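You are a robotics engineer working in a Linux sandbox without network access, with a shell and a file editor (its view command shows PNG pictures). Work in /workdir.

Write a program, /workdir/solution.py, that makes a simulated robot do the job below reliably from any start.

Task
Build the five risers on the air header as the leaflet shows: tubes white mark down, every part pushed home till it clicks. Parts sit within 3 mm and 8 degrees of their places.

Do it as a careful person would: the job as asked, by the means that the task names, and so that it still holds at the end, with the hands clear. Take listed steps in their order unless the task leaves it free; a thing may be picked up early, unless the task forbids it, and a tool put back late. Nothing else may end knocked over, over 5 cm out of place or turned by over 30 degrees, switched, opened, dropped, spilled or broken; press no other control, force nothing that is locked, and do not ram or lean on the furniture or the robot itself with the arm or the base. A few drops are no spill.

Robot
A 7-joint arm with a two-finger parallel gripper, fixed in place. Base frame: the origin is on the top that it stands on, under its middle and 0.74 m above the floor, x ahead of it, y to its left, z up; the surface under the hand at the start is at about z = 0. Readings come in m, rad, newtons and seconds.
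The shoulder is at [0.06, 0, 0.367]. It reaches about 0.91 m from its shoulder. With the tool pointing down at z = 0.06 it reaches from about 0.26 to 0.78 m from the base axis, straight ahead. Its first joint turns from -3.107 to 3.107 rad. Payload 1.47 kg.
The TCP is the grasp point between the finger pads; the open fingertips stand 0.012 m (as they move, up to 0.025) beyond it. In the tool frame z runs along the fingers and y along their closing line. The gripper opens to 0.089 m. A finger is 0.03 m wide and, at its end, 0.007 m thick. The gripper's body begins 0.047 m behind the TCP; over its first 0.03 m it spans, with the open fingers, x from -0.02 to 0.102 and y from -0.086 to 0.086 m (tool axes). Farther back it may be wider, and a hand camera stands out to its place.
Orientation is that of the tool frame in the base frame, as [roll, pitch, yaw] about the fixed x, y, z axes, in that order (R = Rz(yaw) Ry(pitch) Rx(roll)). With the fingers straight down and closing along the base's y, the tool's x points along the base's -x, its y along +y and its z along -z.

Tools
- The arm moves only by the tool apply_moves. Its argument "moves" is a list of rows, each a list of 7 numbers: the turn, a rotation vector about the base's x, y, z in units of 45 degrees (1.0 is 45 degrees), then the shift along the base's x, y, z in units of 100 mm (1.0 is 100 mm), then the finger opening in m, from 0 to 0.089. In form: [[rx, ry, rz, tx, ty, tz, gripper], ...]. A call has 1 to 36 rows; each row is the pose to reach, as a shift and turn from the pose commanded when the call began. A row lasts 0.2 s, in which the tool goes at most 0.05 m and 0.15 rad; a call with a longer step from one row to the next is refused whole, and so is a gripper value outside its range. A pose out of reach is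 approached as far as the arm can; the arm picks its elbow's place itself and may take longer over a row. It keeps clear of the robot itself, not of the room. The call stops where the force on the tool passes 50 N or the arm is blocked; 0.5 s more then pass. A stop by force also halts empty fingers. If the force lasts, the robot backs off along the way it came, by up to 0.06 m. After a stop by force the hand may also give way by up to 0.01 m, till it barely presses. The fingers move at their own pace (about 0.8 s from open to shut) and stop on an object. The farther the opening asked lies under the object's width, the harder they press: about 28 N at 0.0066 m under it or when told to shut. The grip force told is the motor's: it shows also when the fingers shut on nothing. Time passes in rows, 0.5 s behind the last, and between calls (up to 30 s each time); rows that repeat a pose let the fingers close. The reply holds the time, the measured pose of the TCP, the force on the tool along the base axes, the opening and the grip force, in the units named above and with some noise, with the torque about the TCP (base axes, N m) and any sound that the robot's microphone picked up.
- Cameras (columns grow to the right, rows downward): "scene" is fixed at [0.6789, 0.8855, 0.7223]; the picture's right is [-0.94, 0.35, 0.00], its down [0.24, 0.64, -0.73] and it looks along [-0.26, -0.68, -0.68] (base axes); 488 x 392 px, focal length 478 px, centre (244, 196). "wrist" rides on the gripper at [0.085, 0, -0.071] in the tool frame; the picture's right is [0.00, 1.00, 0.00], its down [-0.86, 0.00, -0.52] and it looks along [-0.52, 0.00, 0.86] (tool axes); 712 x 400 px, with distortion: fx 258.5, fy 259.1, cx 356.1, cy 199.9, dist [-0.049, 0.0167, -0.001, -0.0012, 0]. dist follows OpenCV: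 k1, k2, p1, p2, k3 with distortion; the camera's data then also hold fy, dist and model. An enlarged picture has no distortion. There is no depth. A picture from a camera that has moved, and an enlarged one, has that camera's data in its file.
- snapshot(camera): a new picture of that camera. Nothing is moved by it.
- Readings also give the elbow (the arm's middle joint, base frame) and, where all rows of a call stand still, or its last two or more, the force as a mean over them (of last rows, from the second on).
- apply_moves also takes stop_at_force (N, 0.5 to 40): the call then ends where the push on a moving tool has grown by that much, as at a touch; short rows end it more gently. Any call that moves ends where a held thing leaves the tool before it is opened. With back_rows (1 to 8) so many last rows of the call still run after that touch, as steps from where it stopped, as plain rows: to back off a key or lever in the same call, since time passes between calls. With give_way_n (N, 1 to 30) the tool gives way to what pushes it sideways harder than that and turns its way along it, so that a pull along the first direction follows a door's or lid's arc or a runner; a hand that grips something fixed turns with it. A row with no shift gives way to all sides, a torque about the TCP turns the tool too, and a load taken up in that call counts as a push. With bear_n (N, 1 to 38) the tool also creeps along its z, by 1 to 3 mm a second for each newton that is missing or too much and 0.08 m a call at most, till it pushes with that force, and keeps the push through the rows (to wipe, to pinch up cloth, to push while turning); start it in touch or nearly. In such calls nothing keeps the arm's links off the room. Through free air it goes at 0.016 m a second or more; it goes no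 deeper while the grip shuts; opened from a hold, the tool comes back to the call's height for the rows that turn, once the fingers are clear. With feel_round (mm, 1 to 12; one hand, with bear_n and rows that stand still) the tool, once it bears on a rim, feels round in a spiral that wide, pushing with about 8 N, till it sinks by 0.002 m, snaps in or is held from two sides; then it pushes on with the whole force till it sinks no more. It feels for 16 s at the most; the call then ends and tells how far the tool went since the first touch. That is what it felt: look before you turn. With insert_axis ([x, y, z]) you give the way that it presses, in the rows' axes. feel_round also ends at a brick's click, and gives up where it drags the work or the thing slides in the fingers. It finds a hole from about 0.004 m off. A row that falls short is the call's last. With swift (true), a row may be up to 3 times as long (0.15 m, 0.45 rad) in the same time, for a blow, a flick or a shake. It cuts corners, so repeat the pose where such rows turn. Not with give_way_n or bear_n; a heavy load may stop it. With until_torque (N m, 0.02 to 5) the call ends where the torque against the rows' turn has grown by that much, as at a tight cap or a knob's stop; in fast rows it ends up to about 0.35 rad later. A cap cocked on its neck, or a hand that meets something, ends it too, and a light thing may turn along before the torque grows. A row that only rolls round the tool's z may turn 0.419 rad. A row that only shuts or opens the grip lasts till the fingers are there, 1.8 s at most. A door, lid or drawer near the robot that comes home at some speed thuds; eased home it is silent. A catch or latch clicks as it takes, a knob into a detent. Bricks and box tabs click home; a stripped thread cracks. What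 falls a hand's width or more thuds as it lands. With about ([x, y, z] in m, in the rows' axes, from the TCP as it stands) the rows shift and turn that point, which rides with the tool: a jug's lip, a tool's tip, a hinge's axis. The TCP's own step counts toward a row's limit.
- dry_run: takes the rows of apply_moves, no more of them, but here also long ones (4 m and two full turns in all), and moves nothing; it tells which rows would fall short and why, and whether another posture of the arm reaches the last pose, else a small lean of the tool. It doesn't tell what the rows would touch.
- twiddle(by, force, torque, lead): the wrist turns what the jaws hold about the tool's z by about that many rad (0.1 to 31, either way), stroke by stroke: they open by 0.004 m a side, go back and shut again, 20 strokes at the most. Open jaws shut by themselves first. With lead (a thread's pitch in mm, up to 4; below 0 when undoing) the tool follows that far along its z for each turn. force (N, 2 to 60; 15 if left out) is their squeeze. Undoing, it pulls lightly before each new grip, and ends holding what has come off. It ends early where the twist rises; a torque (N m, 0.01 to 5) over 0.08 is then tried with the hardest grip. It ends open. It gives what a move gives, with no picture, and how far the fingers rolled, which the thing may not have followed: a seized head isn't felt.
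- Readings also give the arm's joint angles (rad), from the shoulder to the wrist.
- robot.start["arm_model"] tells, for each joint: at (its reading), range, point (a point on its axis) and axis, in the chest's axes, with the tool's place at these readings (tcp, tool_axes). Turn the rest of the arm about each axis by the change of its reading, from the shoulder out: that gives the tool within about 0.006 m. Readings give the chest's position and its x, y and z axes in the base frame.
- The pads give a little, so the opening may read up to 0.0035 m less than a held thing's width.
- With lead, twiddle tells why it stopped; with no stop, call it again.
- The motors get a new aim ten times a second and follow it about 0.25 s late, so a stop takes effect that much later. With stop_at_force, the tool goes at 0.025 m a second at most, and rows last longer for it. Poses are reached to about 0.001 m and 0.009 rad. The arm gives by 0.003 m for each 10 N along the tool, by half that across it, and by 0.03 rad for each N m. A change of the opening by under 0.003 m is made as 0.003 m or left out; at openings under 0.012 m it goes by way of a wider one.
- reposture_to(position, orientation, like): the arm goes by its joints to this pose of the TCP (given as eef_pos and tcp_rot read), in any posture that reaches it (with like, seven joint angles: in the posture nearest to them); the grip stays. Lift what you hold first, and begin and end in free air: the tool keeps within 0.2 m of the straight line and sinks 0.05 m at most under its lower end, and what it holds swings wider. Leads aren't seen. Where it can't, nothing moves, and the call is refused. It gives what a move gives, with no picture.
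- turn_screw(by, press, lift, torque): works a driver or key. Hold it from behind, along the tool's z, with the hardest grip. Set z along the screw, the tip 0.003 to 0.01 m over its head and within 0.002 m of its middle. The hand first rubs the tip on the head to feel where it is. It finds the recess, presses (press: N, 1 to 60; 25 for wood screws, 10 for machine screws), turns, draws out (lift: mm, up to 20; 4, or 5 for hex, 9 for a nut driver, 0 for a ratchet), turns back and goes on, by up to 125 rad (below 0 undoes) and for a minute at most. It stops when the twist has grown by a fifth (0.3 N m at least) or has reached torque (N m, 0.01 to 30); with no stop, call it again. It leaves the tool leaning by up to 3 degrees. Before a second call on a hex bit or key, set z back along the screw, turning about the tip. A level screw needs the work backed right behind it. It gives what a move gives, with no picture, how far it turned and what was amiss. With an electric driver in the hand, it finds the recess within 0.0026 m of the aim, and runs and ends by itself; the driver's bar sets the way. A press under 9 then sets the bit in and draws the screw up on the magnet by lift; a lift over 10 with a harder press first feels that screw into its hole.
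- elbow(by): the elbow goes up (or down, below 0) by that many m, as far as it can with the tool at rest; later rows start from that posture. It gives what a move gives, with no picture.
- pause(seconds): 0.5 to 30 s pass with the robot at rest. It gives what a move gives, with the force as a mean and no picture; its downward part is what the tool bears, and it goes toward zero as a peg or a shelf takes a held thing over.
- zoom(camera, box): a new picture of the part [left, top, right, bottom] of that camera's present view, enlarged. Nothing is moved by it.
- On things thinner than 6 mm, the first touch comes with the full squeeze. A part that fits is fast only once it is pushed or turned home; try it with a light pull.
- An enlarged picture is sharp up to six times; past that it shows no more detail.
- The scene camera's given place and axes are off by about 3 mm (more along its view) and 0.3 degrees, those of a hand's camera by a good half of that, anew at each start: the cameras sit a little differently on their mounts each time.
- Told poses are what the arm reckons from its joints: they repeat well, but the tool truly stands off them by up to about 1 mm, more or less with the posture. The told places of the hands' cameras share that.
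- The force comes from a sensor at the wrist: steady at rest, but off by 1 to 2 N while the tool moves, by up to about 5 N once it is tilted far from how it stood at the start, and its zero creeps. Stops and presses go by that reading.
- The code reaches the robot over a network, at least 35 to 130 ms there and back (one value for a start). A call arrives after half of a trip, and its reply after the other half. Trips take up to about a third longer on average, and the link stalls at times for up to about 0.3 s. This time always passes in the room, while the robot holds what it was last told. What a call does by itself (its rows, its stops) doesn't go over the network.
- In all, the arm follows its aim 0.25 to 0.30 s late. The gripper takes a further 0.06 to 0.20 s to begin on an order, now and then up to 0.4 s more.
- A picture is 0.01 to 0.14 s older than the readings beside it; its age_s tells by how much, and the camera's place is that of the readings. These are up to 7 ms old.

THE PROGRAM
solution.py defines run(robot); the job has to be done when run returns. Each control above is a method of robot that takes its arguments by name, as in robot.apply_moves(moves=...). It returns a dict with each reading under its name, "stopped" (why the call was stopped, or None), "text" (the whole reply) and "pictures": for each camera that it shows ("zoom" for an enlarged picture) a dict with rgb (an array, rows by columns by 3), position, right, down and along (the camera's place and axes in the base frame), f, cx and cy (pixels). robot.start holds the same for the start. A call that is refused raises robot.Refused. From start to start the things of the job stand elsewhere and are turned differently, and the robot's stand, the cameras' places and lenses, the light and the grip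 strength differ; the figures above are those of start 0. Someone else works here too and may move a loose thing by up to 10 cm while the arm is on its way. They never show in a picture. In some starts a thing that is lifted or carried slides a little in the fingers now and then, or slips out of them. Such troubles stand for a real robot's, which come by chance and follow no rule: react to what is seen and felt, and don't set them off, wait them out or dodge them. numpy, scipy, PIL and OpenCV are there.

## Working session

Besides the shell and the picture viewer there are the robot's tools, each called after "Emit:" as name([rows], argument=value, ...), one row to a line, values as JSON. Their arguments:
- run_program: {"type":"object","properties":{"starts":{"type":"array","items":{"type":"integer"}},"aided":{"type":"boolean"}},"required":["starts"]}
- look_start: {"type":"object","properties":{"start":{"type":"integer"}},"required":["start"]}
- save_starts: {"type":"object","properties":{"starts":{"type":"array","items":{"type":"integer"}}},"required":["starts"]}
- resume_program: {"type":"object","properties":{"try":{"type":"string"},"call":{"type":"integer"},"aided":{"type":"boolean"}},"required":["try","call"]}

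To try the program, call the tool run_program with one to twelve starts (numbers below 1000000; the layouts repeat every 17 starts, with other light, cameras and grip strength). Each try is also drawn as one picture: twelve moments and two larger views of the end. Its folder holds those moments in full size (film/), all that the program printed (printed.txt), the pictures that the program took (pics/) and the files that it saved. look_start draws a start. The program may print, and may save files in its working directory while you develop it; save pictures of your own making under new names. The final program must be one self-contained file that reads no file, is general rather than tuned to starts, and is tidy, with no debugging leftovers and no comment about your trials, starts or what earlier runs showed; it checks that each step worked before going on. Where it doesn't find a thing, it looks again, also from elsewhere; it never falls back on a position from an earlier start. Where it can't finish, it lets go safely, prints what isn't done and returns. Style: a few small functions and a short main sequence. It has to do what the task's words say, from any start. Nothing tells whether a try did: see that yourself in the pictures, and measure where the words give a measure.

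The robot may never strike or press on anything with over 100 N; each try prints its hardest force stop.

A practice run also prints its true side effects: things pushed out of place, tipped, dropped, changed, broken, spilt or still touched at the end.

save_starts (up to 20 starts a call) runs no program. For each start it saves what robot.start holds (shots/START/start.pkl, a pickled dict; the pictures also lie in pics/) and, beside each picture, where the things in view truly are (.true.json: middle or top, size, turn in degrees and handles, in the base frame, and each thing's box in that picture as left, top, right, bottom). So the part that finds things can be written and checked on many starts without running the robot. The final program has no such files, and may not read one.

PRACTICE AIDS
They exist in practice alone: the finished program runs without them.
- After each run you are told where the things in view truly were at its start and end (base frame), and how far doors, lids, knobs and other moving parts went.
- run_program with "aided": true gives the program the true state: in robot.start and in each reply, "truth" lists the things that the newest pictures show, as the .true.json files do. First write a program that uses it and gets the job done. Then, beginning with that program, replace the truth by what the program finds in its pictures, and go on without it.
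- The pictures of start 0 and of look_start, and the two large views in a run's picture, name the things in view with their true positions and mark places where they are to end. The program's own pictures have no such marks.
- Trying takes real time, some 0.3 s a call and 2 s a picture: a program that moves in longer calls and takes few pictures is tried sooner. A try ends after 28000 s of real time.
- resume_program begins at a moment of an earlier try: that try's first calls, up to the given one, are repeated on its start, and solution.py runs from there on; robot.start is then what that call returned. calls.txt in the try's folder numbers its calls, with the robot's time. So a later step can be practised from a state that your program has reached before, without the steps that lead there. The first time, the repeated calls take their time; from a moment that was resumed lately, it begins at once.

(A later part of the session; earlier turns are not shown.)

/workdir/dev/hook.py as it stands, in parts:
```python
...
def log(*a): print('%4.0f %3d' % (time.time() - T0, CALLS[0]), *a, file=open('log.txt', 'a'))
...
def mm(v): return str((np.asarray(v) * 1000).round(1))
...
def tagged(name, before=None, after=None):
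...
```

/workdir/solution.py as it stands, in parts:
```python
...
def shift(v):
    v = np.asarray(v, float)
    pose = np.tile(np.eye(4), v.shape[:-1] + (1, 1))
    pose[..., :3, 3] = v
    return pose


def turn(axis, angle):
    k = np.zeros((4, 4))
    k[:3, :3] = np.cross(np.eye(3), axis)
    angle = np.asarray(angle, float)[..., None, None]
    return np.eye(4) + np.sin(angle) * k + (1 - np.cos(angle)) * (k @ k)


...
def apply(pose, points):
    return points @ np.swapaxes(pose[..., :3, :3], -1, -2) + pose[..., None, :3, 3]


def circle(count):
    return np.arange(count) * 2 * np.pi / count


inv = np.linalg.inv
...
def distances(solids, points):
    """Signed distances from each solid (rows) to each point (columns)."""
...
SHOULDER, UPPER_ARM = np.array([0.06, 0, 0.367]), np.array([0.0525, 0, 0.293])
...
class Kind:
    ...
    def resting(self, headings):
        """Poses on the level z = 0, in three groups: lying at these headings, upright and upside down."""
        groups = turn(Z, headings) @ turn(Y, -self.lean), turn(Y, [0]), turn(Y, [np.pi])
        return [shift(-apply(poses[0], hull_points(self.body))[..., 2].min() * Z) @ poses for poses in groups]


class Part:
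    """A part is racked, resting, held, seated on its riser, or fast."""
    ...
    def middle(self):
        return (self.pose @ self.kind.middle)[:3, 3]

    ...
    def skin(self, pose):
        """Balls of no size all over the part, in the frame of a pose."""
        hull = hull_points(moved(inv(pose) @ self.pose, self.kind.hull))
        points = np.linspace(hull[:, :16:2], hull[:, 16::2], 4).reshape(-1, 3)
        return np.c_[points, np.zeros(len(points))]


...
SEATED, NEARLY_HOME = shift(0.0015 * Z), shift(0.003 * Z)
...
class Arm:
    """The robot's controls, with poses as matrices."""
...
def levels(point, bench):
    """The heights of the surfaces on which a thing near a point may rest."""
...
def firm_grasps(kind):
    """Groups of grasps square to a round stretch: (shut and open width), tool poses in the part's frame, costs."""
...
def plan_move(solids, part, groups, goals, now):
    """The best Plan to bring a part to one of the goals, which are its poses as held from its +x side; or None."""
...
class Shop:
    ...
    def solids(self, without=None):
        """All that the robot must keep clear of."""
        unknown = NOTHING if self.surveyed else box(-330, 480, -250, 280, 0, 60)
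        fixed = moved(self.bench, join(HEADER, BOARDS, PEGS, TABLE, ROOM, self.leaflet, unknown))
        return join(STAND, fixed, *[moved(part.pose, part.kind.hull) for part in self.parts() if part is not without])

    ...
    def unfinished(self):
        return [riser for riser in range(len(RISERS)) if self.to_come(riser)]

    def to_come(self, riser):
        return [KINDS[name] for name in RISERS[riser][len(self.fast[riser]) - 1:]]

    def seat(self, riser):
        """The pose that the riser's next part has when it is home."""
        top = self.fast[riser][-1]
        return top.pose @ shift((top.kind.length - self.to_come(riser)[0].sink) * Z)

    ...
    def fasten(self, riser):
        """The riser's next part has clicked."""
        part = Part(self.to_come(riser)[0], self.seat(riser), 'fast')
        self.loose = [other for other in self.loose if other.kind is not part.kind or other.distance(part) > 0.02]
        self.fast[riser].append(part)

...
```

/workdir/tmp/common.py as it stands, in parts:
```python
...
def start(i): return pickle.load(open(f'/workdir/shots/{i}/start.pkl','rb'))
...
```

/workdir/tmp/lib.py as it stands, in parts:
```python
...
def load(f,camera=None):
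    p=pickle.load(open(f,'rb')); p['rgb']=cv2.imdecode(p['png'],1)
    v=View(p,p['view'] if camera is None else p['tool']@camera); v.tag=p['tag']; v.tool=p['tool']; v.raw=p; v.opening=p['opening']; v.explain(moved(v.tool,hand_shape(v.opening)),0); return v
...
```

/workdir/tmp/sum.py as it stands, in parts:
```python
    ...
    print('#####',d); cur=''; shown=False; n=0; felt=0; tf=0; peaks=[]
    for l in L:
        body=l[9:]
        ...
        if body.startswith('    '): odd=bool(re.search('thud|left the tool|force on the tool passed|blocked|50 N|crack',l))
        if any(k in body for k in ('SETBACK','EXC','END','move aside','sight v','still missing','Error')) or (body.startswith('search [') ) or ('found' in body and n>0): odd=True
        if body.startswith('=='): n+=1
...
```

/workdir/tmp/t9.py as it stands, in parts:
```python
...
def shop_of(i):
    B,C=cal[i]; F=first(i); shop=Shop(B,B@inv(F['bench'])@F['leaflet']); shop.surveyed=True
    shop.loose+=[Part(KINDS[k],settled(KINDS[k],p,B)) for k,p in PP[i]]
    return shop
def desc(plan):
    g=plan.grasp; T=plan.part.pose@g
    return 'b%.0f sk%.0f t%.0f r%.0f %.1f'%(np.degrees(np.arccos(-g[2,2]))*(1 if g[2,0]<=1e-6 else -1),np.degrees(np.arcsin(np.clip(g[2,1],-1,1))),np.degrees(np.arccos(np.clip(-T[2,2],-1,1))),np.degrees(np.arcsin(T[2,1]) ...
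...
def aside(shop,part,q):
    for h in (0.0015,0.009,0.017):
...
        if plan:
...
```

```bash
cd /workdir && export OMP_NUM_THREADS=1 OPENBLAS_NUM_THREADS=1 && cat tmp/t9.py | head -50; cat tmp/t6.py | head -30
```

```text
from lib import *
cal=pickle.load(open('tmp/cal.pkl','rb')); PP=pickle.load(open('tmp/parts.pkl','rb'))
def shop_of(i):
    B,C=cal[i]; F=first(i); shop=Shop(B,B@inv(F['bench'])@F['leaflet']); shop.surveyed=True
    shop.loose+=[Part(KINDS[k],settled(KINDS[k],p,B)) for k,p in PP[i]]
    return shop
def desc(plan):
    g=plan.grasp; T=plan.part.pose@g
    return 'b%.0f sk%.0f t%.0f r%.0f %.1f'%(np.degrees(np.arccos(-g[2,2]))*(1 if g[2,0]<=1e-6 else -1),np.degrees(np.arcsin(np.clip(g[2,1],-1,1))),np.degrees(np.arccos(np.clip(-T[2,2],-1,1))),np.degrees(np.arcsin(T[2,1])),plan.cost)
class A_: pass
def aside(shop,part,q):
    for h in (0.0015,0.009,0.017):
        plan=plan_move(shop.solids(part),part,firm_grasps(part.kind)+rough_grasps(shop.solids(part),part),shop.lay_bys(part,h),q)
        if plan:
            d=desc(plan)+' j%.0f'%(plan.jaws[1]*1000); part.pose=shift(-h*Z)@plan.place@inv(plan.grasp); return d+' h%.0f'%(h*1000)
def job(i):
    shop=shop_of(i); q=A(start(i)['joint angles']); out='%d:'%i; t=time.time(); arm=A_(); arm.q=q
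    for p in shut_in(arm,shop): out+=' (shut %s %s)'%(p.kind.name,aside(shop,p,q))
    while shop.unfinished():
        r=min(shop.unfinished(),key=lambda r:shop.seat(r)[2,3]+shop.to_come(r)[0].length)
        kind=shop.to_come(r)[0]; seat=shop.seat(r); plan=None; goals=NEARLY_HOME@seat@turn(Z,circle(24))
        for part in sorted([p for p in shop.loose if p.kind is kind],key=Part(kind,seat).distance):
            plan=plan_move(shop.solids(part),part,firm_grasps(kind),goals,q)
            if plan: break
        if plan:
            if plan.cost>6: out+=' %s %s;'%(kind.name[:3],desc(plan))
        elif (d:=aside(shop,part,q)):
            out+=' [%s %s'%(kind.name[:3],d); p2=plan_move(shop.solids(part),part,firm_grasps(kind),goals,q)
            out+='->%s]'%('%.1f'%p2.cost if p2 else '**NONE**')
        else: out+=' **%s NONE r%.2f t%.0f b%s**'%(kind.name,np.linalg.norm((part.middle-SHOULDER)[:2]),np.degrees(np.arccos(part.pose[2,2])),(apply(inv(shop.bench),part.middle[None])[0]*1000).round())
        part.pose=seat
        if len(kind.handle):
            for ang in (-3,-1.5,1.5):
                part.pose=seat@turn(Z,-ang)
                if not plan_twist(shop.solids(part),part,ang,q): out+=' notwist P%d %.1f'%(r+1,ang)
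            part.pose=seat
        shop.fasten(r)
    return out+' %.0fs'%(time.time()-t)
if __name__=='__main__':
    from multiprocessing import Pool
    S=[int(a) for a in sys.argv[1:]] or range(17)
    with Pool(2) as pool:
        for r in pool.imap(job,S): print(r,flush=True)
from lib import *
cal=pickle.load(open('tmp/cal.pkl','rb'))
NAMES={'green-banded check valve':'green valve','push-in gauge':'gauge','red-handled valve':'red valve','push-in coupler':'coupler','yellow dust plug':'dust plug','black end cap':'end cap'}
def job(i):
    B,C=cal[i]; F=first(i); L=B@inv(F['bench'])@F['leaflet']; V=views(i,'survey',C); t=time.time()
    tubes=[Part(KINDS[k],B@p) for k,p in RACK]
    for v in V:
        v.explain(join(moved(B,join(HEADER,ROOM[1:3])),STAND,moved(v.tool,hand_shape(v.opening)),*[p.rods for p in tubes]),.002); v.explain(moved(L,LEAFLET[:1]),.004)
    wanted=[KINDS[n] for r in RISERS for n in r if 'tube' not in n]
    P=detect(V,wanted,B); out='%d: %d found %.0fs |'%(i,len(P),time.time()-t)
    out+=str([k.name for k in set(wanted) if sum(p.kind is k for p in P)<wanted.count(k)])
    T=[t for t in things(i) if t['name'] in NAMES]; ims=[]
    for v in V: v.unexplained=v.labels.copy(); v.explain(join(STAND,moved(v.tool,hand_shape(v.opening)),moved(B,HEADER)),.002)
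    for p in sorted(P,key=lambda p:p.kind.name):
        c=[t for t in T if NAMES[t['name']]==p.kind.name]; e=min([np.linalg.norm(A(t['centre'])-p.middle) for t in c]) if c else 0
        tilt=np.degrees(np.arccos(np.clip(p.pose[2,2],-1,1)))
        tt=min(c,key=lambda t:np.linalg.norm(A(t['centre'])-p.middle))['tilt'] if c else 90; sh=agreement(V,p)[1]
        if sh<.45 and 0 or e>(.009 if 'red' in p.kind.name else .0028) or min(abs(tilt-tt),abs(180-tilt-tt)+99*("valve" not in p.kind.name))>(15 if "sil" in p.kind.name else 4): out+=' %s %.2f e%.0f t%.0f/%d z%.0f;'%(p.kind.name[:5],sh,e*1000,tilt,tt,p.middle[2]*1000)
        if p.score[0]<10 or p.score[0]/p.score[1]<.3: out+=' <%s %.0f/%.0f>'%(p.kind.name[:5],*p.score[:2])
        if p.kind.mark: by_mark([v for v in V if v.shows(p.middle)],p.kind,p.pose); out+=' mark %.3f'%by_mark.ratio
        if len(p.kind.handle): out+=' roll %.0f'%np.degrees(np.arcsin(-p.pose[2,1]))
        v=max([v for v in V if v.shows(p.middle)],key=lambda v:agreement([v],p)[0]); im=show(v,p.rods,.04,size=160)
        cv2.putText(im,'%d %s'%(i,p.kind.name),(2,12),0,.4,(255,255,255)); ims.append(im)
    while len(ims)<11: ims.append(ims[0]*0)
    return out,ims,[(p.kind.name,p.pose) for p in P]
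if __name__=='__main__':
    from multiprocessing import Pool
    S=[int(a) for a in sys.argv[1:]] or range(17)
    with Pool(2) as pool: R=pool.map(job,S,1)
    for r in R: print(r[0])
```

```bash
cd /workdir && export OMP_NUM_THREADS=1 OPENBLAS_NUM_THREADS=1 && sed -i "s/F=first(i); shop=Shop(B,B@inv(F\['bench'\])@F\['leaflet'\])/shop=Shop(B,B@LEAF[i])/; s/^def shop_of/LEAF=pickle.load(open('tmp\/leaf.pkl','rb'))\ndef shop_of/" tmp/t9.py && python -c "
import pickle;L=pickle.load(open('tmp/leaf.pkl','rb'));print(type(L),len(L));print(L[0] if not isinstance(L,dict) else list(L.items())[0])" && cat > tmp/t29.py <<'E'
from t9 import *
def case(n):
    rng=np.random.default_rng(n); i=n%17; shop=shop_of(i); q=A(start(i)['joint angles'])
    for step in range(rng.integers(20)+1):
        r=min(shop.unfinished(),key=lambda r:shop.seat(r)[2,3]+shop.to_come(r)[0].length); kind=shop.to_come(r)[0]; seat=shop.seat(r)
        part=min([p for p in shop.loose if p.kind is kind],key=Part(kind,seat).distance); origin=part.middle; old=part.pose
        part.pose=seat; keep=(list(shop.loose),[list(f) for f in shop.fast]); shop.fasten(r)
    shop.loose,shop.fast=keep; part.state='resting'
    for _ in range(500):
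        c=origin+rng.random()*(seat[:3,3]-origin)+rng.normal(size=3)*.06; lv=levels(c,shop.bench)
        if not len(lv): continue
        g=kind.resting([rng.uniform(0,7)])[0 if kind.length>.045 or rng.random()<.6 else rng.integers(1,3)][0]@turn(Z,rng.choice([0,np.pi])+rng.uniform(-.6,.6) if len(kind.handle) else 0)
        part.pose=shift(np.r_[c[:2],max(lv)]-(g@kind.middle)[:3,3]*(1,1,0))@g
        S=shop.solids(part); pts=apply(part.pose,part.skin(part.pose)[:,:3]); pts=pts[pts[:,2]>max(lv)+.003]
        if distances(S,np.r_[pts,part.middle[None]]).min()>0: break
    goals=NEARLY_HOME@seat@turn(Z,circle(24)); b=(apply(inv(shop.bench),part.middle[None])[0]*1000).round().astype(int)
    out='%d L%d step %d %s b%s r%.2f t%.0f '%(n,i,step,kind.name,b,np.linalg.norm((part.middle-SHOULDER)[:2]),np.degrees(np.arccos(np.clip(part.pose[2,2],-1,1))))
    plan=plan_move(shop.solids(part),part,firm_grasps(kind),goals,q)
    if plan: return out+'direct '+desc(plan)
    for k in range(3):
        d=aside(shop,part,q)
        if not d: continue
        p2=plan_move(shop.solids(part),part,firm_grasps(kind),goals,q)
        if p2: return out+'aside%d '%k+d
    return out+'**FAIL** %s'%d
if __name__=='__main__':
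    for n in range(int(sys.argv[1]),int(sys.argv[2])): print(case(n),flush=True)
E
cat >> dev/hook.py <<'E'
DROP = DROPRATE
DICE = np.random.default_rng(int(time.time() * 1000) % 100000); FUSE = [None]; DROPPED = set(); STEP = [None]
def _armed(s, r, arm, shop, plan, tool):
    if STEP[0] not in DROPPED and plan.place is not None and DICE.random() < DROP * (1.5 if 'tube' in plan.part.kind.name else 1): FUSE[0] = DICE.integers(1, 7)
tagged('take_hold', None, _armed)
tagged('add_part', lambda arm, shop, riser: STEP.__setitem__(0, (riser, len(shop.fast[riser]))))
_note2 = Arm.note
def note2(self, reply):
    r = _note2(self, reply)
    if FUSE[0] is not None:
        FUSE[0] -= 1
        if self.load is None or FUSE[0] == 0 or TAG[0] == 'insert':
            FUSE[0] = None
            if self.load:
                DROPPED.add(STEP[0]); log('  DROP (practice)', self.load.kind.name, mm(self.load.middle))
                self.robot.apply_moves(moves=[[0] * 6 + [min(0.089, reply['opening'] + 0.008)]] * 4)
                r = _note2(self, self.robot.apply_moves(moves=[[0] * 6 + [0.0]]))
    return r
Arm.note = note2
E
cat > mk.sh <<'E'
#!/bin/sh
cd /workdir && cat src/*.py dev/hook.py | sed "s/DROPRATE/${1:-0}/; s/signal.alarm(4500)/signal.alarm(7000)/" > solution.py && python -m py_compile solution.py && wc -l solution.py
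E
sed -i "s/'still missing','Error'/'still missing','Error','DROP'/" tmp/sum.py; ./mk.sh 0.3; timeout 300 python tmp/t29.py 0 12
```

```text
<class 'dict'> 17
(0, array([[ 0.99999801, -0.00199409,  0.        ,  0.08072484],
       [ 0.00199409,  0.99999801,  0.        ,  0.24397334],
       [ 0.        ,  0.        ,  1.        ,  0.        ],
       [ 0.        ,  0.        ,  0.        ,  1.        ]]))
1790 solution.py
0 L0 step 17 coupler b[218  54  20] r0.32 t90 direct b90 sk0 t0 r0 6.3
1 L1 step 9 red valve b[52 86 10] r0.48 t90 direct b60 sk0 t30 r-0 4.4
2 L2 step 16 coupler b[ 15 -72  10] r0.36 t90 direct b-75 sk0 t15 r-0 5.2
3 L3 step 16 coupler b[ 147 -130   10] r0.58 t90 direct b90 sk0 t0 r0 5.0
4 L4 step 14 short tube b[-107 -102    6] r0.45 t90 direct b75 sk0 t15 r0 4.5
5 L5 step 13 short tube b[-205  -56   22] r0.58 t90 direct b75 sk0 t21 r-15 3.5
6 L6 step 8 red valve b[-11 -49  10] r0.50 t90 aside0 b90 sk64 t1 r-1 7.7 j67 h2
7 L7 step 18 dust plug b[ 50 -48   9] r0.54 t90 aside0 b-90 sk90 t34 r0 5.4 j30 h2
8 L8 step 14 short tube b[-192  -74   22] r0.65 t90 direct b105 sk-0 t15 r0 5.1
9 L9 step 8 red valve b[  55 -184   10] r0.41 t90 direct b60 sk0 t30 r0 4.4
10 L10 step 15 silencer b[54 84 10] r0.55 t95 direct b90 sk0 t5 r0 5.0
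11 L11 step 2 long tube b[-204  101   22] r0.21 t90 direct b60 sk0 t33 r-15 3.3
```

```bash
cd /workdir && export OMP_NUM_THREADS=1 OPENBLAS_NUM_THREADS=1 && mkdir -p tmp/snap && (nohup nice -n 19 python tmp/t29.py 12 412 > tmp/t29.out 2>&1 &) ; sleep 2
```

```text
(no output)
```

Emit:
run_program(starts=[40,47,52,62])

```text
start 40: the program ran to its end; ended at 2078 s after 1768 calls; force stops 0; side effects: pf check12 on the floor; pf long31 on the floor; picture: runs/037_start40/film.png
truly, at the start (base frame, m): short blue tube middle [-0.001, -0.267, 0.031], turned -45.0 degrees; green-banded check valve middle [0.179, -0.497, 0.01], turned 113.0 degrees; short blue tube middle [0.028, -0.295, 0.031], turned -45.0 degrees; push-in gauge middle [0.12, -0.595, 0.022], turned 122.0 degrees; long blue tube middle [0.063, -0.203, 0.044], turned -45.0 degrees; red-handled valve middle [0.139, -0.446, 0.01], turned 84.0 degrees; short blue tube middle [0.056, -0.323, 0.031], turned -45.0 degrees; push-in coupler middle [0.383, -0.758, 0.01], turned 14.0 degrees; yellow dust plug middle [0.381, -0.695, 0.009], turned 141.0 degrees; long blue tube middle [0.091, -0.231, 0.044], turned -45.0 degrees; black end cap middle [0.346, -0.704, 0.01], turned 80.0 degrees; long blue tube middle [0.12, -0.259, 0.044], turned -45.0 degrees; red-handled valve middle [0.38, -0.466, 0.012], turned 131.0 degrees; short blue tube middle [0.031, -0.235, 0.031], turned -45.0 degrees; push-in coupler middle [0.426, -0.502, 0.01], turned -130.0 degrees; yellow dust plug middle [0.518, -0.446, 0.01], turned -72.0 degrees
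truly, at the end (base frame, m): short blue tube middle [-0.001, -0.267, 0.031], turned -45.0 degrees; short blue tube middle [0.332, -0.559, 0.132], turned 162.0 degrees; push-in gauge middle [0.12, -0.595, 0.022], turned 122.0 degrees; long blue tube middle [0.233, -0.46, 0.075], turned -171.0 degrees; red-handled valve middle [0.179, -0.415, 0.126], turned -44.0 degrees; short blue tube middle [0.134, -0.361, 0.062], turned -19.0 degrees; push-in coupler middle [0.383, -0.758, 0.01], turned 14.0 degrees; yellow dust plug middle [0.381, -0.695, 0.009], turned 141.0 degrees; black end cap middle [0.071, -0.453, 0.01], turned 30.0 degrees; long blue tube middle [0.184, -0.41, 0.075], turned -29.0 degrees; red-handled valve middle [0.38, -0.466, 0.012], turned 131.0 degrees; short blue tube middle [0.184, -0.41, 0.164], turned -6.0 degrees; push-in coupler middle [0.184, -0.41, 0.204], turned -88.0 degrees; yellow dust plug middle [0.184, -0.41, 0.236], turned -44.0 degrees; short blue tube middle [0.332, -0.559, 0.062], turned -168.0 degrees; white flow valve middle [0.328, -0.563, 0.097], turned -47.0 degrees
setback: the part slipped out of the fingers
setback: the part slipped out of the fingers
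setback: the long tube cannot be reached
setback: the long tube cannot be reached
setback: the long tube cannot be reached
setback: the long tube cannot be reached
setback: the long tube cannot be reached
setback: the part slipped out of the fingers
setback: no green valve is to be seen
setback: the end cap is not where it was thought to be
setback: the part slipped out of the fingers
setback: the red valve does not click
setback: the end cap cannot be reached
setback: the part slipped out of the fingers
setback: the long tube has to be taken another way
setback: no green valve is to be seen
setback: the end cap cannot be reached
setback: the part slipped out of the fingers
setback: the end cap cannot be reached
setback: no long tube is to be seen
setback: the end cap cannot be reached
setback: the end cap cannot be reached
setback: the end cap cannot be reached
setback: no green valve is to be seen
setback: the end cap cannot be reached
not done on port 1: green valve, short tube, gauge
not done on port 3: end cap
not done on port 4: long tube, red valve, short tube, coupler, dust plug

start 47: the program ran to its end; ended at 1531 s after 1155 calls; force stops 0; side effects: none; picture: runs/037_start47/film.png
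truly, at the start (base frame, m): short blue tube middle [0.688, 0.46, 0.031], turned -135.0 degrees; green-banded check valve middle [0.569, 0.142, 0.01], turned 76.0 degrees; short blue tube middle [0.66, 0.432, 0.031], turned -135.0 degrees; push-in gauge middle [0.406, 0.264, 0.022], turned 17.0 degrees; long blue tube middle [0.752, 0.397, 0.044], turned -135.0 degrees; red-handled valve middle [0.194, -0.038, 0.015], turned -61.0 degrees; short blue tube middle [0.631, 0.404, 0.031], turned -135.0 degrees; push-in coupler middle [0.489, 0.057, 0.01], turned 89.0 degrees; yellow dust plug middle [0.255, 0.097, 0.01], turned -153.0 degrees; long blue tube middle [0.723, 0.368, 0.044], turned -135.0 degrees; black end cap middle [0.195, 0.038, 0.01], turned 149.0 degrees; long blue tube middle [0.695, 0.34, 0.044], turned -135.0 degrees; red-handled valve middle [0.236, -0.094, 0.01], turned -137.0 degrees; short blue tube middle [0.72, 0.429, 0.031], turned -135.0 degrees; push-in coupler middle [0.412, 0.092, 0.01], turned 109.0 degrees; yellow dust plug middle [0.578, 0.214, 0.01], turned -59.0 degrees
truly, at the end (base frame, m): short blue tube middle [0.544, 0.276, 0.164], turned -143.0 degrees; green-banded check valve middle [0.594, 0.325, 0.097], turned 75.0 degrees; short blue tube middle [0.396, 0.127, 0.132], turned 74.0 degrees; push-in gauge middle [0.594, 0.325, 0.164], turned 116.0 degrees; long blue tube middle [0.803, 0.358, 0.006], turned -162.0 degrees; short blue tube middle [0.396, 0.127, 0.062], turned 54.0 degrees; push-in coupler middle [0.489, 0.057, 0.01], turned 89.0 degrees; yellow dust plug middle [0.255, 0.097, 0.01], turned -153.0 degrees; long blue tube middle [0.495, 0.226, 0.075], turned -136.0 degrees; black end cap middle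 [0.495, 0.226, 0.111], turned -180.0 degrees; long blue tube middle [0.544, 0.276, 0.075], turned -147.0 degrees; red-handled valve middle [0.54, 0.28, 0.126], turned -133.0 degrees; push-in coupler middle [0.544, 0.276, 0.204], turned 151.0 degrees; yellow dust plug middle [0.544, 0.276, 0.236], turned -119.0 degrees; short blue tube middle [0.594, 0.325, 0.132], turned -116.0 degrees; white flow valve middle [0.392, 0.131, 0.097], turned -134.0 degrees
setback: the part slipped out of the fingers
setback: the part slipped out of the fingers
setback: the long tube cannot be reached
setback: the long tube cannot be reached
setback: the long tube cannot be reached
setback: the part slipped out of the fingers
setback: the part slipped out of the fingers
setback: the part slipped out of the fingers
setback: the long tube cannot be reached
setback: the part slipped out of the fingers
setback: the long tube cannot be reached
setback: the long tube cannot be reached
setback: the long tube cannot be reached
setback: the long tube cannot be reached
setback: the long tube cannot be reached
setback: the long tube cannot be reached
not done on port 4: long tube, red valve, short tube, coupler, dust plug

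start 52: the program ran to its end; ended at 1523 s after 1139 calls; force stops 0; side effects: none; picture: runs/037_start52/film.png
truly, at the start (base frame, m): short blue tube middle [0.812, -0.161, 0.031], turned -180.0 degrees; green-banded check valve middle [0.438, -0.108, 0.01], turned 16.0 degrees; short blue tube middle [0.772, -0.161, 0.031], turned -180.0 degrees; push-in gauge middle [0.285, -0.226, 0.032], turned -156.0 degrees; long blue tube middle [0.812, -0.251, 0.044], turned -180.0 degrees; red-handled valve middle [0.526, -0.273, 0.012], turned -35.0 degrees; short blue tube middle [0.732, -0.161, 0.031], turned -180.0 degrees; push-in coupler middle [0.395, -0.11, 0.01], turned 151.0 degrees; yellow dust plug middle [0.203, -0.242, 0.02], turned 20.0 degrees; long blue tube middle [0.772, -0.251, 0.044], turned -180.0 degrees; black end cap middle [0.144, -0.121, 0.01], turned 82.0 degrees; long blue tube middle [0.732, -0.251, 0.044], turned -180.0 degrees; red-handled valve middle [0.401, -0.352, 0.01], turned 28.0 degrees; short blue tube middle [0.812, -0.206, 0.031], turned -180.0 degrees; push-in coupler middle [0.281, -0.088, 0.01], turned 94.0 degrees; yellow dust plug middle [0.342, -0.339, 0.01], turned 91.0 degrees
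truly, at the end (base frame, m): short blue tube middle [0.58, -0.19, 0.164], turned 178.0 degrees; green-banded check valve middle [0.65, -0.19, 0.097], turned -36.0 degrees; short blue tube middle [0.65, -0.19, 0.132], turned -162.0 degrees; push-in gauge middle [0.65, -0.19, 0.164], turned 100.0 degrees; long blue tube middle [0.44, -0.19, 0.075], turned -38.0 degrees; red-handled valve middle [0.58, -0.183, 0.126], turned -180.0 degrees; push-in coupler middle [0.58, -0.19, 0.204], turned 45.0 degrees; yellow dust plug middle [0.203, -0.242, 0.02], turned 20.0 degrees; long blue tube middle [0.51, -0.19, 0.075], turned -173.0 degrees; black end cap middle [0.51, -0.19, 0.111], turned 113.0 degrees; long blue tube middle [0.58, -0.19, 0.075], turned 180.0 degrees; red-handled valve middle [0.44, -0.183, 0.126], turned 179.0 degrees; short blue tube middle [0.37, -0.19, 0.132], turned 15.0 degrees; push-in coupler middle [0.281, -0.088, 0.01], turned 94.0 degrees; yellow dust plug middle [0.58, -0.19, 0.236], turned 78.0 degrees; short blue tube middle [0.37, -0.19, 0.062], turned 39.0 degrees
setback: the part slipped out of the fingers
setback: the part slipped out of the fingers
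setback: the part slipped out of the fingers
setback: the part slipped out of the fingers
setback: the part slipped out of the fingers
setback: no short tube is to be seen
setback: no short tube is to be seen
setback: no short tube is to be seen
not done on port 4: short tube, coupler, dust plug

start 62: the program ran to its end; ended at 2081 s after 1369 calls; force stops 0; side effects: none; picture: runs/037_start62/film.png
truly, at the start (base frame, m): short blue tube middle [0.138, -0.239, 0.031], turned 0.0 degrees; green-banded check valve middle [0.403, -0.102, 0.01], turned -103.0 degrees; short blue tube middle [0.178, -0.239, 0.031], turned 0.0 degrees; push-in gauge middle [0.699, -0.004, 0.022], turned 132.0 degrees; long blue tube middle [0.138, -0.149, 0.044], turned 0.0 degrees; red-handled valve middle [0.621, -0.07, 0.01], turned -32.0 degrees; short blue tube middle [0.218, -0.239, 0.031], turned 0.0 degrees; push-in coupler middle [0.838, -0.039, 0.01], turned 11.0 degrees; yellow dust plug middle [0.781, -0.145, 0.02], turned -23.0 degrees; long blue tube middle [0.178, -0.149, 0.044], turned 0.0 degrees; black end cap middle [0.622, -0.285, 0.01], turned 55.0 degrees; long blue tube middle [0.218, -0.149, 0.044], turned 0.0 degrees; red-handled valve middle [0.612, -0.152, 0.01], turned 180.0 degrees; short blue tube middle [0.138, -0.194, 0.031], turned 0.0 degrees; push-in coupler middle [0.707, -0.19, 0.02], turned -19.0 degrees; yellow dust plug middle [0.805, -0.307, 0.01], turned -129.0 degrees
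truly, at the end (base frame, m): short blue tube middle [0.37, -0.21, 0.164], turned -7.0 degrees; green-banded check valve middle [0.3, -0.21, 0.097], turned 166.0 degrees; short blue tube middle [0.3, -0.21, 0.132], turned 8.0 degrees; push-in gauge middle [0.3, -0.21, 0.164], turned -62.0 degrees; long blue tube middle [0.37, -0.21, 0.075], turned -123.0 degrees; red-handled valve middle [0.37, -0.217, 0.126], turned 0.0 degrees; short blue tube middle [0.3, -0.21, 0.062], turned 16.0 degrees; push-in coupler middle [0.37, -0.21, 0.204], turned -46.0 degrees; yellow dust plug middle [0.51, -0.21, 0.236], turned -15.0 degrees; long blue tube middle [0.51, -0.21, 0.075], turned -123.0 degrees; black end cap middle [0.44, -0.21, 0.111], turned 165.0 degrees; long blue tube middle [0.44, -0.21, 0.075], turned -57.0 degrees; red-handled valve middle [0.51, -0.217, 0.126], turned 1.0 degrees; short blue tube middle [0.51, -0.21, 0.164], turned -46.0 degrees; push-in coupler middle [0.51, -0.21, 0.204], turned 0.0 degrees; yellow dust plug middle [0.57, -0.004, 0.01], turned 177.0 degrees
setback: the red valve could not be gripped
setback: the part slipped out of the fingers
setback: the part slipped out of the fingers
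setback: the part slipped out of the fingers
setback: the long tube has to be taken another way
setback: the long tube is not where it was thought to be
setback: the long tube has to be taken another way
setback: the part slipped out of the fingers
setback: the part slipped out of the fingers
setback: the red valve does not click
setback: the part slipped out of the fingers
setback: the red valve cannot be reached
setback: the red valve cannot be reached
setback: the red valve cannot be reached
setback: the part slipped out of the fingers
setback: the red valve cannot be reached
setback: the red valve cannot be reached
setback: the part slipped out of the fingers
setback: the part slipped out of the fingers
setback: the dust plug has to be taken another way
setback: the dust plug does not go in
setback: the dust plug does not click
setback: the dust plug could not be gripped
setback: the dust plug could not be gripped
setback: the dust plug could not be gripped
setback: the dust plug could not be gripped
setback: the dust plug could not be gripped
setback: the dust plug could not be gripped
not done on port 2: dust plug
```

```bash
cd /workdir && ls runs | tail -5 && python tmp/sum.py 037_start40 | cut -c1-170
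```

```text
035_start30
037_start40
037_start47
037_start52
037_start62
##### runs/037_start40
  95  79 == P1 short tube
 113  87   DROP (practice) short tube [  87.6 -290.6   80.3]
 115  88 SETBACK in add_part the part slipped out of the fingers
 115  88 SETBACK in add_part the part slipped out of the fingers
 115  88 search ['short tube']
 126  98   found short tube [ 100 -292    5] t35
 241 191 == P3 long tube
 250 198   DROP (practice) long tube [  91.3 -230.    93. ]
 252 199 SETBACK in add_part the part slipped out of the fingers
 252 199 SETBACK in add_part the part slipped out of the fingers
 252 199 search ['long tube']
 261 209   found long tube [ 103 -205    4] t76
 261 209 == P3 long tube
 304 229   in FELT [ 0.2  2.1 -2.2] F [-0.5, -3.9, 11.5]
 323 244 == P4 long tube
 323 244   move aside ['long tube']
 326 244 SETBACK in move_aside the long tube cannot be reached
 326 244 SETBACK in add_part the long tube cannot be reached
 326 244 SETBACK in add_part the long tube cannot be reached
 326 244 == P4 long tube
 326 244   move aside ['long tube']
 329 244 SETBACK in move_aside the long tube cannot be reached
 329 244 SETBACK in add_part the long tube cannot be reached
 329 244 SETBACK in add_part the long tube cannot be reached
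 329 244 == P4 long tube
 329 244   move aside ['long tube']
 333 244 SETBACK in move_aside the long tube cannot be reached
 333 244 SETBACK in add_part the long tube cannot be reached
 333 244 SETBACK in add_part the long tube cannot be reached
 333 244 == P4 long tube
 333 244   move aside ['long tube']
 336 244 SETBACK in move_aside the long tube cannot be reached
 336 244 SETBACK in add_part the long tube cannot be reached
 336 244 SETBACK in add_part the long tube cannot be reached
 336 244 == P4 long tube
 336 244   move aside ['long tube']
 339 244 SETBACK in move_aside the long tube cannot be reached
 339 244 SETBACK in add_part the long tube cannot be reached
 339 244 SETBACK in add_part the long tube cannot be reached
 339 244 == P1 green valve
 367 260   DROP (practice) green valve [-192.6 -435.   355.5]
 369 261 SETBACK in add_part the part slipped out of the fingers
 369 261 SETBACK in add_part the part slipped out of the fingers
 369 261 search ['green valve']
 382 276   sight v075 known resting gauge [ 108.5 -610.8   20.8] share 0.12
 399 291   sight v082 known resting short tube [ 100.1 -291.6    5.4] share 0.10
 405 298   sight v088 known resting short tube [ 100.1 -291.6    5.4] share 0.11
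 414 305   sight v090 known resting gauge [ 108.5 -610.8   20.8] share 0.08
 415 305   found gauge [ 120 -595   22] t0
 425 312   sight v094 known resting short tube [ 100.1 -291.6    5.4] share 0.12
 461 346   still missing ['green valve']
 461 346 == P1 green valve
 461 346 SETBACK in add_part no green valve is to be seen
 461 346 SETBACK in add_part no green valve is to be seen
 461 346 == P5 white valve
 515 365   in FELT [ 2.2  2.  -2.2] F [1.2, -2.1, 3.0]
 519 368   look v120 seated white valve [-0.6 -0.2 -0.4][ 0.1  0.2 15.1] share 0.58
 549 391 == P3 end cap
 549 391   move aside ['end cap', 'coupler', 'dust plug']
 578 409 search ['green valve', 'end cap']
 583 417   sight v124 known resting short tube [ 100.1 -291.6    5.4] share 0.07
 585 417   found short tube [ 104 -269    6] t90; end cap [  70 -509   10] t90
 614 446   sight v141 known resting short tube [ 103.6 -268.9    6.2] share 0.07
 616 446   found short tube [  95 -214   25] t104
 667 503   still missing ['green valve']
 667 503 == P3 end cap
 680 517   look v173 resting end cap [ 0. -0. -0.][ 0.  0. -0.] share 0.01
 680 517 SETBACK in add_part the end cap is not where it was thought to be
 680 517 SETBACK in add_part the end cap is not where it was thought to be
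 680 517 search ['green valve', 'end cap']
 686 524   found end cap [  69 -453    2] t90
 755 603   still missing ['green valve']
 755 603 == P3 end cap
 755 603   move aside ['end cap', 'red valve']
 775 614   DROP (practice) red valve [ 114.3 -491.1   96.3]
 777 615 SETBACK in move_aside the part slipped out of the fingers
 777 615 SETBACK in add_part the part slipped out of the fingers
 777 615 SETBACK in add_part the part slipped out of the fingers
 777 615 search ['green valve', 'red valve']
 785 624   found red valve [   8 -479   10] t90
 859 702   still missing ['green valve']
 859 702 == P3 end cap
 859 702   move aside ['end cap', 'red valve']
 889 717 search ['green valve', 'red valve']
 898 726   found red valve [ 100 -509   10] t90
 969 802   still missing ['green valve']
 969 802 == P3 end cap
 970 802   move aside ['end cap', 'red valve']
 998 818 search ['green valve', 'red valve']
1006 827   found red valve [  85 -526   10] t90
1081 903   still missing ['green valve']
1081 903 == P2 red valve
1104 921   look v370 held red valve [-0.7  0.   0.6][ 0.   0.1 -0. ] share 0.28
1149 954   pressed from z 178.3 peak 39 NO CLICK
1150 955 SETBACK in add_part the red valve does not click
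1150 955 SETBACK in add_part the red valve does not click
1150 955 == P2 red valve
1262 1041   move aside ['long tube', 'short tube']
1315 1073   found short tube [  85 -531    6] t90
1332 1088   sight v394 known resting long tube [ 102.9 -204.6    3.9] share 0.03
1333 1088   found long tube [  85 -537    6] t90
1411 1159   still missing ['green valve']
1412 1159   move aside ['end cap']
1414 1159 SETBACK in move_aside the end cap cannot be reached
1414 1159 SETBACK in add_part the end cap cannot be reached
1414 1159 SETBACK in add_part the end cap cannot be reached
1431 1171   DROP (practice) short tube [ 183.6 -409.7  216.9]
1433 1172 SETBACK in add_part the part slipped out of the fingers
1433 1172 SETBACK in add_part the part slipped out of the fingers
1440 1180   sight v436 berth seated short tube [ 183.8 -410.1  165.3] share 0.63
1527 1266   still missing ['green valve']
1595 1313   move aside ['long tube', 'gauge', 'short tube']
1603 1321   look v487 resting long tube [-0.   0.2 -0.2][-180.     1.4   -0. ] share 0.56
1603 1321 SETBACK in move_aside the long tube has to be taken another way
1603 1321 SETBACK in add_part the long tube has to be taken another way
1603 1321 SETBACK in add_part the long tube has to be taken another way
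1687 1410   still missing ['green valve']
1687 1410 SETBACK in add_part no green valve is to be seen
1687 1410 SETBACK in add_part no green valve is to be seen
1687 1410   move aside ['end cap']
1690 1410 SETBACK in move_aside the end cap cannot be reached
1690 1410 SETBACK in add_part the end cap cannot be reached
1690 1410 SETBACK in add_part the end cap cannot be reached
1789 1475   move aside ['long tube', 'gauge', 'short tube']
1805 1485   DROP (practice) long tube [  61.4 -695.9  472.4]
1807 1486 SETBACK in move_aside the part slipped out of the fingers
1807 1486 SETBACK in add_part the part slipped out of the fingers
1807 1486 SETBACK in add_part the part slipped out of the fingers
1813 1493   sight v544 known resting short tube [  85.4 -530.7    6.2] share 0.02
1827 1508   found short tube [  87 -275    6] t90
1876 1555   sight v573 known resting short tube [  87.1 -275.1    6.2] share 0.12
1901 1581   still missing ['green valve', 'long tube']
1901 1581   move aside ['end cap']
1904 1581 SETBACK in move_aside the end cap cannot be reached
1904 1581 SETBACK in add_part the end cap cannot be reached
1904 1581 SETBACK in add_part the end cap cannot be reached
1959 1636   sight v616 known resting short tube [  87.1 -275.1    6.2] share 0.11
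1992 1668   still missing ['green valve', 'long tube']
1992 1668 SETBACK in add_part no long tube is to be seen
1992 1668 SETBACK in add_part no long tube is to be seen
1992 1668   move aside ['end cap']
1994 1668 SETBACK in move_aside the end cap cannot be reached
1994 1668 SETBACK in add_part the end cap cannot be reached
1994 1668 SETBACK in add_part the end cap cannot be reached
1994 1668   move aside ['end cap']
1997 1668 SETBACK in move_aside the end cap cannot be reached
1997 1668 SETBACK in add_part the end cap cannot be reached
1997 1668 SETBACK in add_part the end cap cannot be reached
1997 1668   move aside ['end cap']
1999 1668 SETBACK in move_aside the end cap cannot be reached
1999 1668 SETBACK in add_part the end cap cannot be reached
1999 1668 SETBACK in add_part the end cap cannot be reached
2085 1758   still missing ['green valve', 'long tube']
2085 1758 SETBACK in add_part no green valve is to be seen
2085 1758 SETBACK in add_part no green valve is to be seen
2086 1758   move aside ['end cap']
2088 1758 SETBACK in move_aside the end cap cannot be reached
2088 1758 SETBACK in add_part the end cap cannot be reached
2088 1758 SETBACK in add_part the end cap cannot be reached
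2088 1758 END [3, 0, 1, 5, 0] sim 2066
felt 2 tracefail 0 peaks 10 39
```

```bash
cd /workdir && python tmp/sum.py 037_start47 | cut -c1-170; python tmp/sum.py 037_start52 | cut -c1-170; wc -l tmp/t29.out; grep -c direct tmp/t29.out; grep FAIL tmp/t29.out
```

```text
##### runs/037_start47
  40  41 search
 104  79   move aside ['white valve', 'coupler']
 150 102 search ['white valve']
 160 111   move aside ['coupler']
 197 128 search ['coupler']
 368 263 == P4 long tube
 378 271   DROP (practice) long tube [751.1 396.9  93.2]
 380 272 SETBACK in add_part the part slipped out of the fingers
 380 272 SETBACK in add_part the part slipped out of the fingers
 380 272 search ['long tube']
 389 281   found long tube [780 418  11] t107
 389 281 == P4 long tube
 389 281   move aside ['long tube', 'short tube']
 405 291     carry t=413 [728.5 207.1 442.8] F [-2.0, -3.2, 2.3] T [0.12, -0.03, 0.26] o 0.0 ['heard: thud', 'stopped: the held thing left the tool; the commanded pose is
 405 291 SETBACK in move_aside the part slipped out of the fingers
 405 291 SETBACK in add_part the part slipped out of the fingers
 405 291 SETBACK in add_part the part slipped out of the fingers
 405 291 search ['long tube']
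 413 300   found long tube [802 360   6] t90
 413 300 == P4 long tube
 413 300   move aside ['long tube']
 415 300 SETBACK in move_aside the long tube cannot be reached
 415 300 SETBACK in add_part the long tube cannot be reached
 415 300 SETBACK in add_part the long tube cannot be reached
 415 300 == P4 long tube
 415 300   move aside ['long tube']
 417 300 SETBACK in move_aside the long tube cannot be reached
 417 300 SETBACK in add_part the long tube cannot be reached
 417 300 SETBACK in add_part the long tube cannot be reached
 417 300 == P4 long tube
 417 300   move aside ['long tube']
 421 300 SETBACK in move_aside the long tube cannot be reached
 421 300 SETBACK in add_part the long tube cannot be reached
 421 300 SETBACK in add_part the long tube cannot be reached
 479 338 == P5 white valve
 494 350   DROP (practice) white valve [418.  214.7 155.7]
 496 351 SETBACK in add_part the part slipped out of the fingers
 496 351 SETBACK in add_part the part slipped out of the fingers
 496 351 search ['white valve']
 504 360   found white valve [333 153  10] t90
 504 360 == P5 white valve
 527 376   look v088 held white valve [ 0.   0.2 -0.8][-17.2  -0.8   9.9] share 0.58
 535 382   look v090 seated white valve [-0.4 -0.2 -1.1][ 0.   0.3 20.1] share 0.66
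 624 449 == P2 red valve
 625 449   move aside ['red valve', 'red valve']
 657 466   DROP (practice) red valve [677.5 333.4 507.2]
 659 467 SETBACK in move_aside the part slipped out of the fingers
 659 467 SETBACK in add_part the part slipped out of the fingers
 659 467 SETBACK in add_part the part slipped out of the fingers
 659 467 search ['red valve']
 694 509   sight v119 known racked short tube [685.9 462.3  31. ] share 0.06
 694 509   sight v119 known racked short tube [717.8 430.6  31. ] share 0.10
 729 553   still missing ['short tube', 'red valve']
 729 553 == P2 red valve
 729 553   move aside ['red valve']
 772 572 search ['short tube', 'red valve', 'red valve']
 779 582   sight v149 berth racked short tube [685.9 462.3  31. ] share 0.51
 780 582   found red valve [413 362  10] t90
 837 647   sight v184 known racked short tube [688.2 462.4  31.1] share 0.06
 848 662   still missing ['short tube', 'red valve']
 908 706 == P1 short tube
 923 720   DROP (practice) short tube [593.5 326.2 152.7]
 925 721 SETBACK in add_part the part slipped out of the fingers
 925 721 SETBACK in add_part the part slipped out of the fingers
 925 721 search ['short tube', 'short tube', 'red valve']
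 932 730   sight v206 berth racked short tube [685.9 462.3  31. ] share 0.46
 932 730   sight v207 berth seated short tube [593.3 326.6 133.5] share 0.64
 975 785   sight v233 known racked short tube [717.8 430.6  31. ] share 0.11
 975 785   sight v233 known racked short tube [687.6 462.2  31. ] share 0.07
 998 815   still missing ['short tube', 'red valve']
1058 862 == P4 long tube
1058 862   move aside ['long tube']
1060 862 SETBACK in move_aside the long tube cannot be reached
1060 862 SETBACK in add_part the long tube cannot be reached
1060 862 SETBACK in add_part the long tube cannot be reached
1101 893 == P2 short tube
1119 905   DROP (practice) short tube [733.6 349.9 623.4]
1121 906 SETBACK in add_part the part slipped out of the fingers
1121 906 SETBACK in add_part the part slipped out of the fingers
1121 906 search ['short tube', 'short tube', 'red valve']
1129 916   found short tube [686 467  26] t8
1153 946   sight v278 known resting short tube [685.7 466.7  26.5] share 0.05
1160 955   sight v284 berth racked short tube [685.9 462.3  31. ] share 0.50
1203 1003   still missing ['short tube', 'red valve']
1280 1062   look v314 held silencer [-0.7  0.   0.9][-0.   0.4  0.1] share 0.21
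1309 1080   move aside ['long tube']
1311 1080 SETBACK in move_aside the long tube cannot be reached
1311 1080 SETBACK in add_part the long tube cannot be reached
1311 1080 SETBACK in add_part the long tube cannot be reached
1420 1147   move aside ['long tube']
1421 1147 SETBACK in move_aside the long tube cannot be reached
1421 1147 SETBACK in add_part the long tube cannot be reached
1421 1147 SETBACK in add_part the long tube cannot be reached
1421 1147   move aside ['long tube']
1423 1147 SETBACK in move_aside the long tube cannot be reached
1423 1147 SETBACK in add_part the long tube cannot be reached
1423 1147 SETBACK in add_part the long tube cannot be reached
1423 1147   move aside ['long tube']
1425 1147 SETBACK in move_aside the long tube cannot be reached
1425 1147 SETBACK in add_part the long tube cannot be reached
1425 1147 SETBACK in add_part the long tube cannot be reached
1425 1147   move aside ['long tube']
1427 1147 SETBACK in move_aside the long tube cannot be reached
1427 1147 SETBACK in add_part the long tube cannot be reached
1427 1147 SETBACK in add_part the long tube cannot be reached
1428 1147   move aside ['long tube']
1430 1147 SETBACK in move_aside the long tube cannot be reached
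1430 1147 SETBACK in add_part the long tube cannot be reached
1430 1147 SETBACK in add_part the long tube cannot be reached
1430 1147 END [0, 0, 0, 5, 0] sim 1519
felt 0 tracefail 0 peaks 15 31
##### runs/037_start52
  42  43 search
 102  77   move aside ['silencer']
 139  93 search ['silencer']
 149 103 == P1 short tube
 162 114   DROP (practice) short tube [ 650.3 -189.7  115.4]
 163 115 SETBACK in add_part the part slipped out of the fingers
 163 115 SETBACK in add_part the part slipped out of the fingers
 163 115 search ['short tube']
 175 130   sight v055 berth seated short tube [ 650.  -189.5   63.4] share 0.43
 189 141 == P5 short tube
 199 150     carry t=174 [768.  -48.7 230.8] F [-0.5, -0.3, -0.1] T [0.04, -0.08, 0.04] o 0.0 ['heard: thud', 'stopped: the held thing left the tool; the commanded pose i
 199 150 SETBACK in add_part the part slipped out of the fingers
 199 150 SETBACK in add_part the part slipped out of the fingers
 199 150 search ['short tube']
 205 158   found short tube [782 -21   6] t90
 363 287 == P1 green valve
 376 297   DROP (practice) green valve [ 442.4 -123.5   93.7]
 379 298 SETBACK in add_part the part slipped out of the fingers
 379 298 SETBACK in add_part the part slipped out of the fingers
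 379 298 search ['green valve']
 387 307   found green valve [ 464 -124   10] t90
 436 340 == P5 white valve
 436 340   move aside ['white valve', 'end cap']
 466 358 search ['white valve']
 472 366   found white valve [ 229 -381   10] t90
 472 366 == P5 white valve
 482 378   look v091 resting white valve [-0.1 -0.1 -0.2][-30.1  -0.6   0.3] share 0.57
 572 430 == P3 end cap
 572 430   move aside ['end cap']
 602 452 search ['end cap']
 608 459   found end cap [ 251 -379   10] t90
 798 599 == P1 short tube
 815 615   DROP (practice) short tube [ 650.2 -190.4  152.8]
 817 616 SETBACK in add_part the part slipped out of the fingers
 817 616 SETBACK in add_part the part slipped out of the fingers
 817 616 search ['short tube']
 826 627   sight v126 berth seated short tube [ 650.  -189.5  133.4] share 0.65
 967 741 == P4 short tube
 980 753   DROP (practice) short tube [ 824.7 -256.   432.9]
 982 754 SETBACK in add_part the part slipped out of the fingers
 982 754 SETBACK in add_part the part slipped out of the fingers
 982 754 search ['short tube']
1049 843   still missing ['short tube']
1049 843 == P4 short tube
1049 843 SETBACK in add_part no short tube is to be seen
1049 843 SETBACK in add_part no short tube is to be seen
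1190 951 search ['short tube']
1268 1043   still missing ['short tube']
1268 1043 SETBACK in add_part no short tube is to be seen
1268 1043 SETBACK in add_part no short tube is to be seen
1350 1131   still missing ['short tube']
1350 1131 SETBACK in add_part no short tube is to be seen
1350 1131 SETBACK in add_part no short tube is to be seen
1350 1131 END [0, 0, 0, 3, 0] sim 1516
felt 4 tracefail 0 peaks 13 32
400 tmp/t29.out
312
72 L4 step 19 dust plug b[ 368 -241    9] r0.90 t90 **FAIL** None
127 L8 step 10 short tube b[-264   41   22] r0.75 t90 **FAIL** None
142 L6 step 0 short tube b[-229   42   22] r0.27 t90 **FAIL** None
143 L7 step 18 dust plug b[72 31  9] r0.53 t90 **FAIL** None
159 L6 step 17 coupler b[ 357 -179   10] r0.89 t90 **FAIL** None
165 L12 step 11 short tube b[ 0 23  6] r0.50 t90 **FAIL** None
338 L15 step 10 short tube b[ 70 -46   6] r0.56 t90 **FAIL** None
353 L13 step 3 long tube b[-407  130    6] r0.92 t90 **FAIL** None
403 L12 step 13 short tube b[-331   75   22] r0.83 t90 **FAIL** None
```

```bash
cd /workdir && sed -i 's/^    for l in L:$/    for l in [l for l,p in zip(L,[""]+L) if l!=p and "SETBACK in move_aside" not in l]:/' tmp/sum.py && python tmp/sum.py 037_start62 | cut -c1-150 | tail -75; cp -r src tmp/src_037
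```

```text
 546 421 == P5 white valve
 580 447   look v104 seated white valve [ 0.5 -0.5 -0.4][ -0.    0.  -15.5] share 0.51
 702 542 == P4 red valve
 713 550   DROP (practice) red valve [598.7 -94.1  86.6]
 714 551 SETBACK in add_part the part slipped out of the fingers
 714 551 search ['red valve']
 720 558   found red valve [694 -31  10] t90
 782 607 == P2 red valve
 853 664   pressed from z 178.2 peak 40 NO CLICK
 854 665 SETBACK in add_part the red valve does not click
 854 665 == P2 red valve
 871 679   DROP (practice) red valve [ 358.5 -204.1  169.2]
 873 680 SETBACK in add_part the part slipped out of the fingers
 873 680 search ['red valve']
 879 688   found red valve [ 265 -170   10] t90
 879 688 == P2 red valve
 879 688   move aside ['red valve']
 884 688 SETBACK in add_part the red valve cannot be reached
 884 688 == P2 red valve
 884 688   move aside ['red valve']
 889 688 SETBACK in add_part the red valve cannot be reached
 889 688 == P2 red valve
 889 688   move aside ['red valve']
 894 688 SETBACK in add_part the red valve cannot be reached
1022 787 == P4 short tube
1033 796   DROP (practice) short tube [ 174.2 -220.6   75.3]
1035 797 SETBACK in add_part the part slipped out of the fingers
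1035 797 search ['short tube']
1043 806   found short tube [ 198 -199   22] t90
1140 877 == P2 red valve
1140 877   move aside ['red valve']
1145 877 SETBACK in add_part the red valve cannot be reached
1237 941 == P2 red valve
1237 941   move aside ['red valve']
1242 941 SETBACK in add_part the red valve cannot be reached
1242 941 == P2 red valve
1242 941   move aside ['red valve']
1297 966 search ['red valve']
1306 976   found red valve [556 -36  10] t90
1306 976 == P2 red valve
1404 1038   DROP (practice) short tube [ 370.2 -210.4  184.5]
1406 1039 SETBACK in add_part the part slipped out of the fingers
1415 1049   sight v185 berth seated short tube [ 369.7 -210.   165.5] share 0.65
1428 1059   move aside ['coupler']
1469 1084   found coupler [558 -41  10] t90
1530 1125   DROP (practice) dust plug [ 805.2 -305.8   60.2]
1533 1126 SETBACK in add_part the part slipped out of the fingers
1540 1135   found dust plug [ 836 -281   20] t180
1540 1135   move aside ['dust plug']
1549 1142   look v202 resting dust plug [-2.5  3.1 -7.3][0.1 0.1 0. ] share 0.80
1549 1142 SETBACK in add_part the dust plug has to be taken another way
1549 1142   move aside ['dust plug']
1584 1173   found dust plug [562 -36   9] t90
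1588 1177   look v208 resting dust plug [ 0.5  0.3 -0. ][ 0.  -0.  -4.2] share 0.28
1602 1187   look v209 held dust plug [-0.7  0.4  2.6][ 0.1 17.3  0.2] share 0.50
1703 1216 SETBACK in add_part the dust plug does not go in
1710 1225   look v216 resting dust plug [1.1 3.6 0. ][ 0.   0.  -2.4] share 0.29
1734 1242   look v217 held dust plug [-0.6  0.2 -1.4][-0.  0.  0.] share 0.20
1735 1243   look v218 fast coupler [-1.2 -0.4 -0. ][ 0. -0. -0.] share 0.09
1765 1249   look v219 held dust plug [0.4 0.  0.7][-0.   0.1  0. ] share 0.21
1766 1250   look v220 fast coupler [ 0.2 -0.6 -0. ][0. 0. 0.] share 0.09
1793 1253   in FELT [2.8 6.4 0.1] F [0.9, -2.0, 6.9]
1807 1265 SETBACK in add_part the dust plug does not click
1807 1265   move aside ['dust plug']
1816 1273   look v222 resting dust plug [-6.2  0.5 -4.7][1.3 1.4 0.1] share 0.50
1845 1292   found dust plug [569  -4  10] t0
1859 1304 SETBACK in add_part the dust plug could not be gripped
1865 1311   look v229 resting dust plug [ 6.   0.4 -0.1][ 0.   0.1 -0. ] share 0.69
1872 1317 SETBACK in add_part the dust plug could not be gripped
1882 1326 SETBACK in add_part the dust plug could not be gripped
1892 1335 SETBACK in add_part the dust plug could not be gripped
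1902 1344 SETBACK in add_part the dust plug could not be gripped
1912 1353 SETBACK in add_part the dust plug could not be gripped
1912 1353 END [0, 1, 0, 0, 0] sim 2074
felt 4 tracefail 1 peaks 11 40
```

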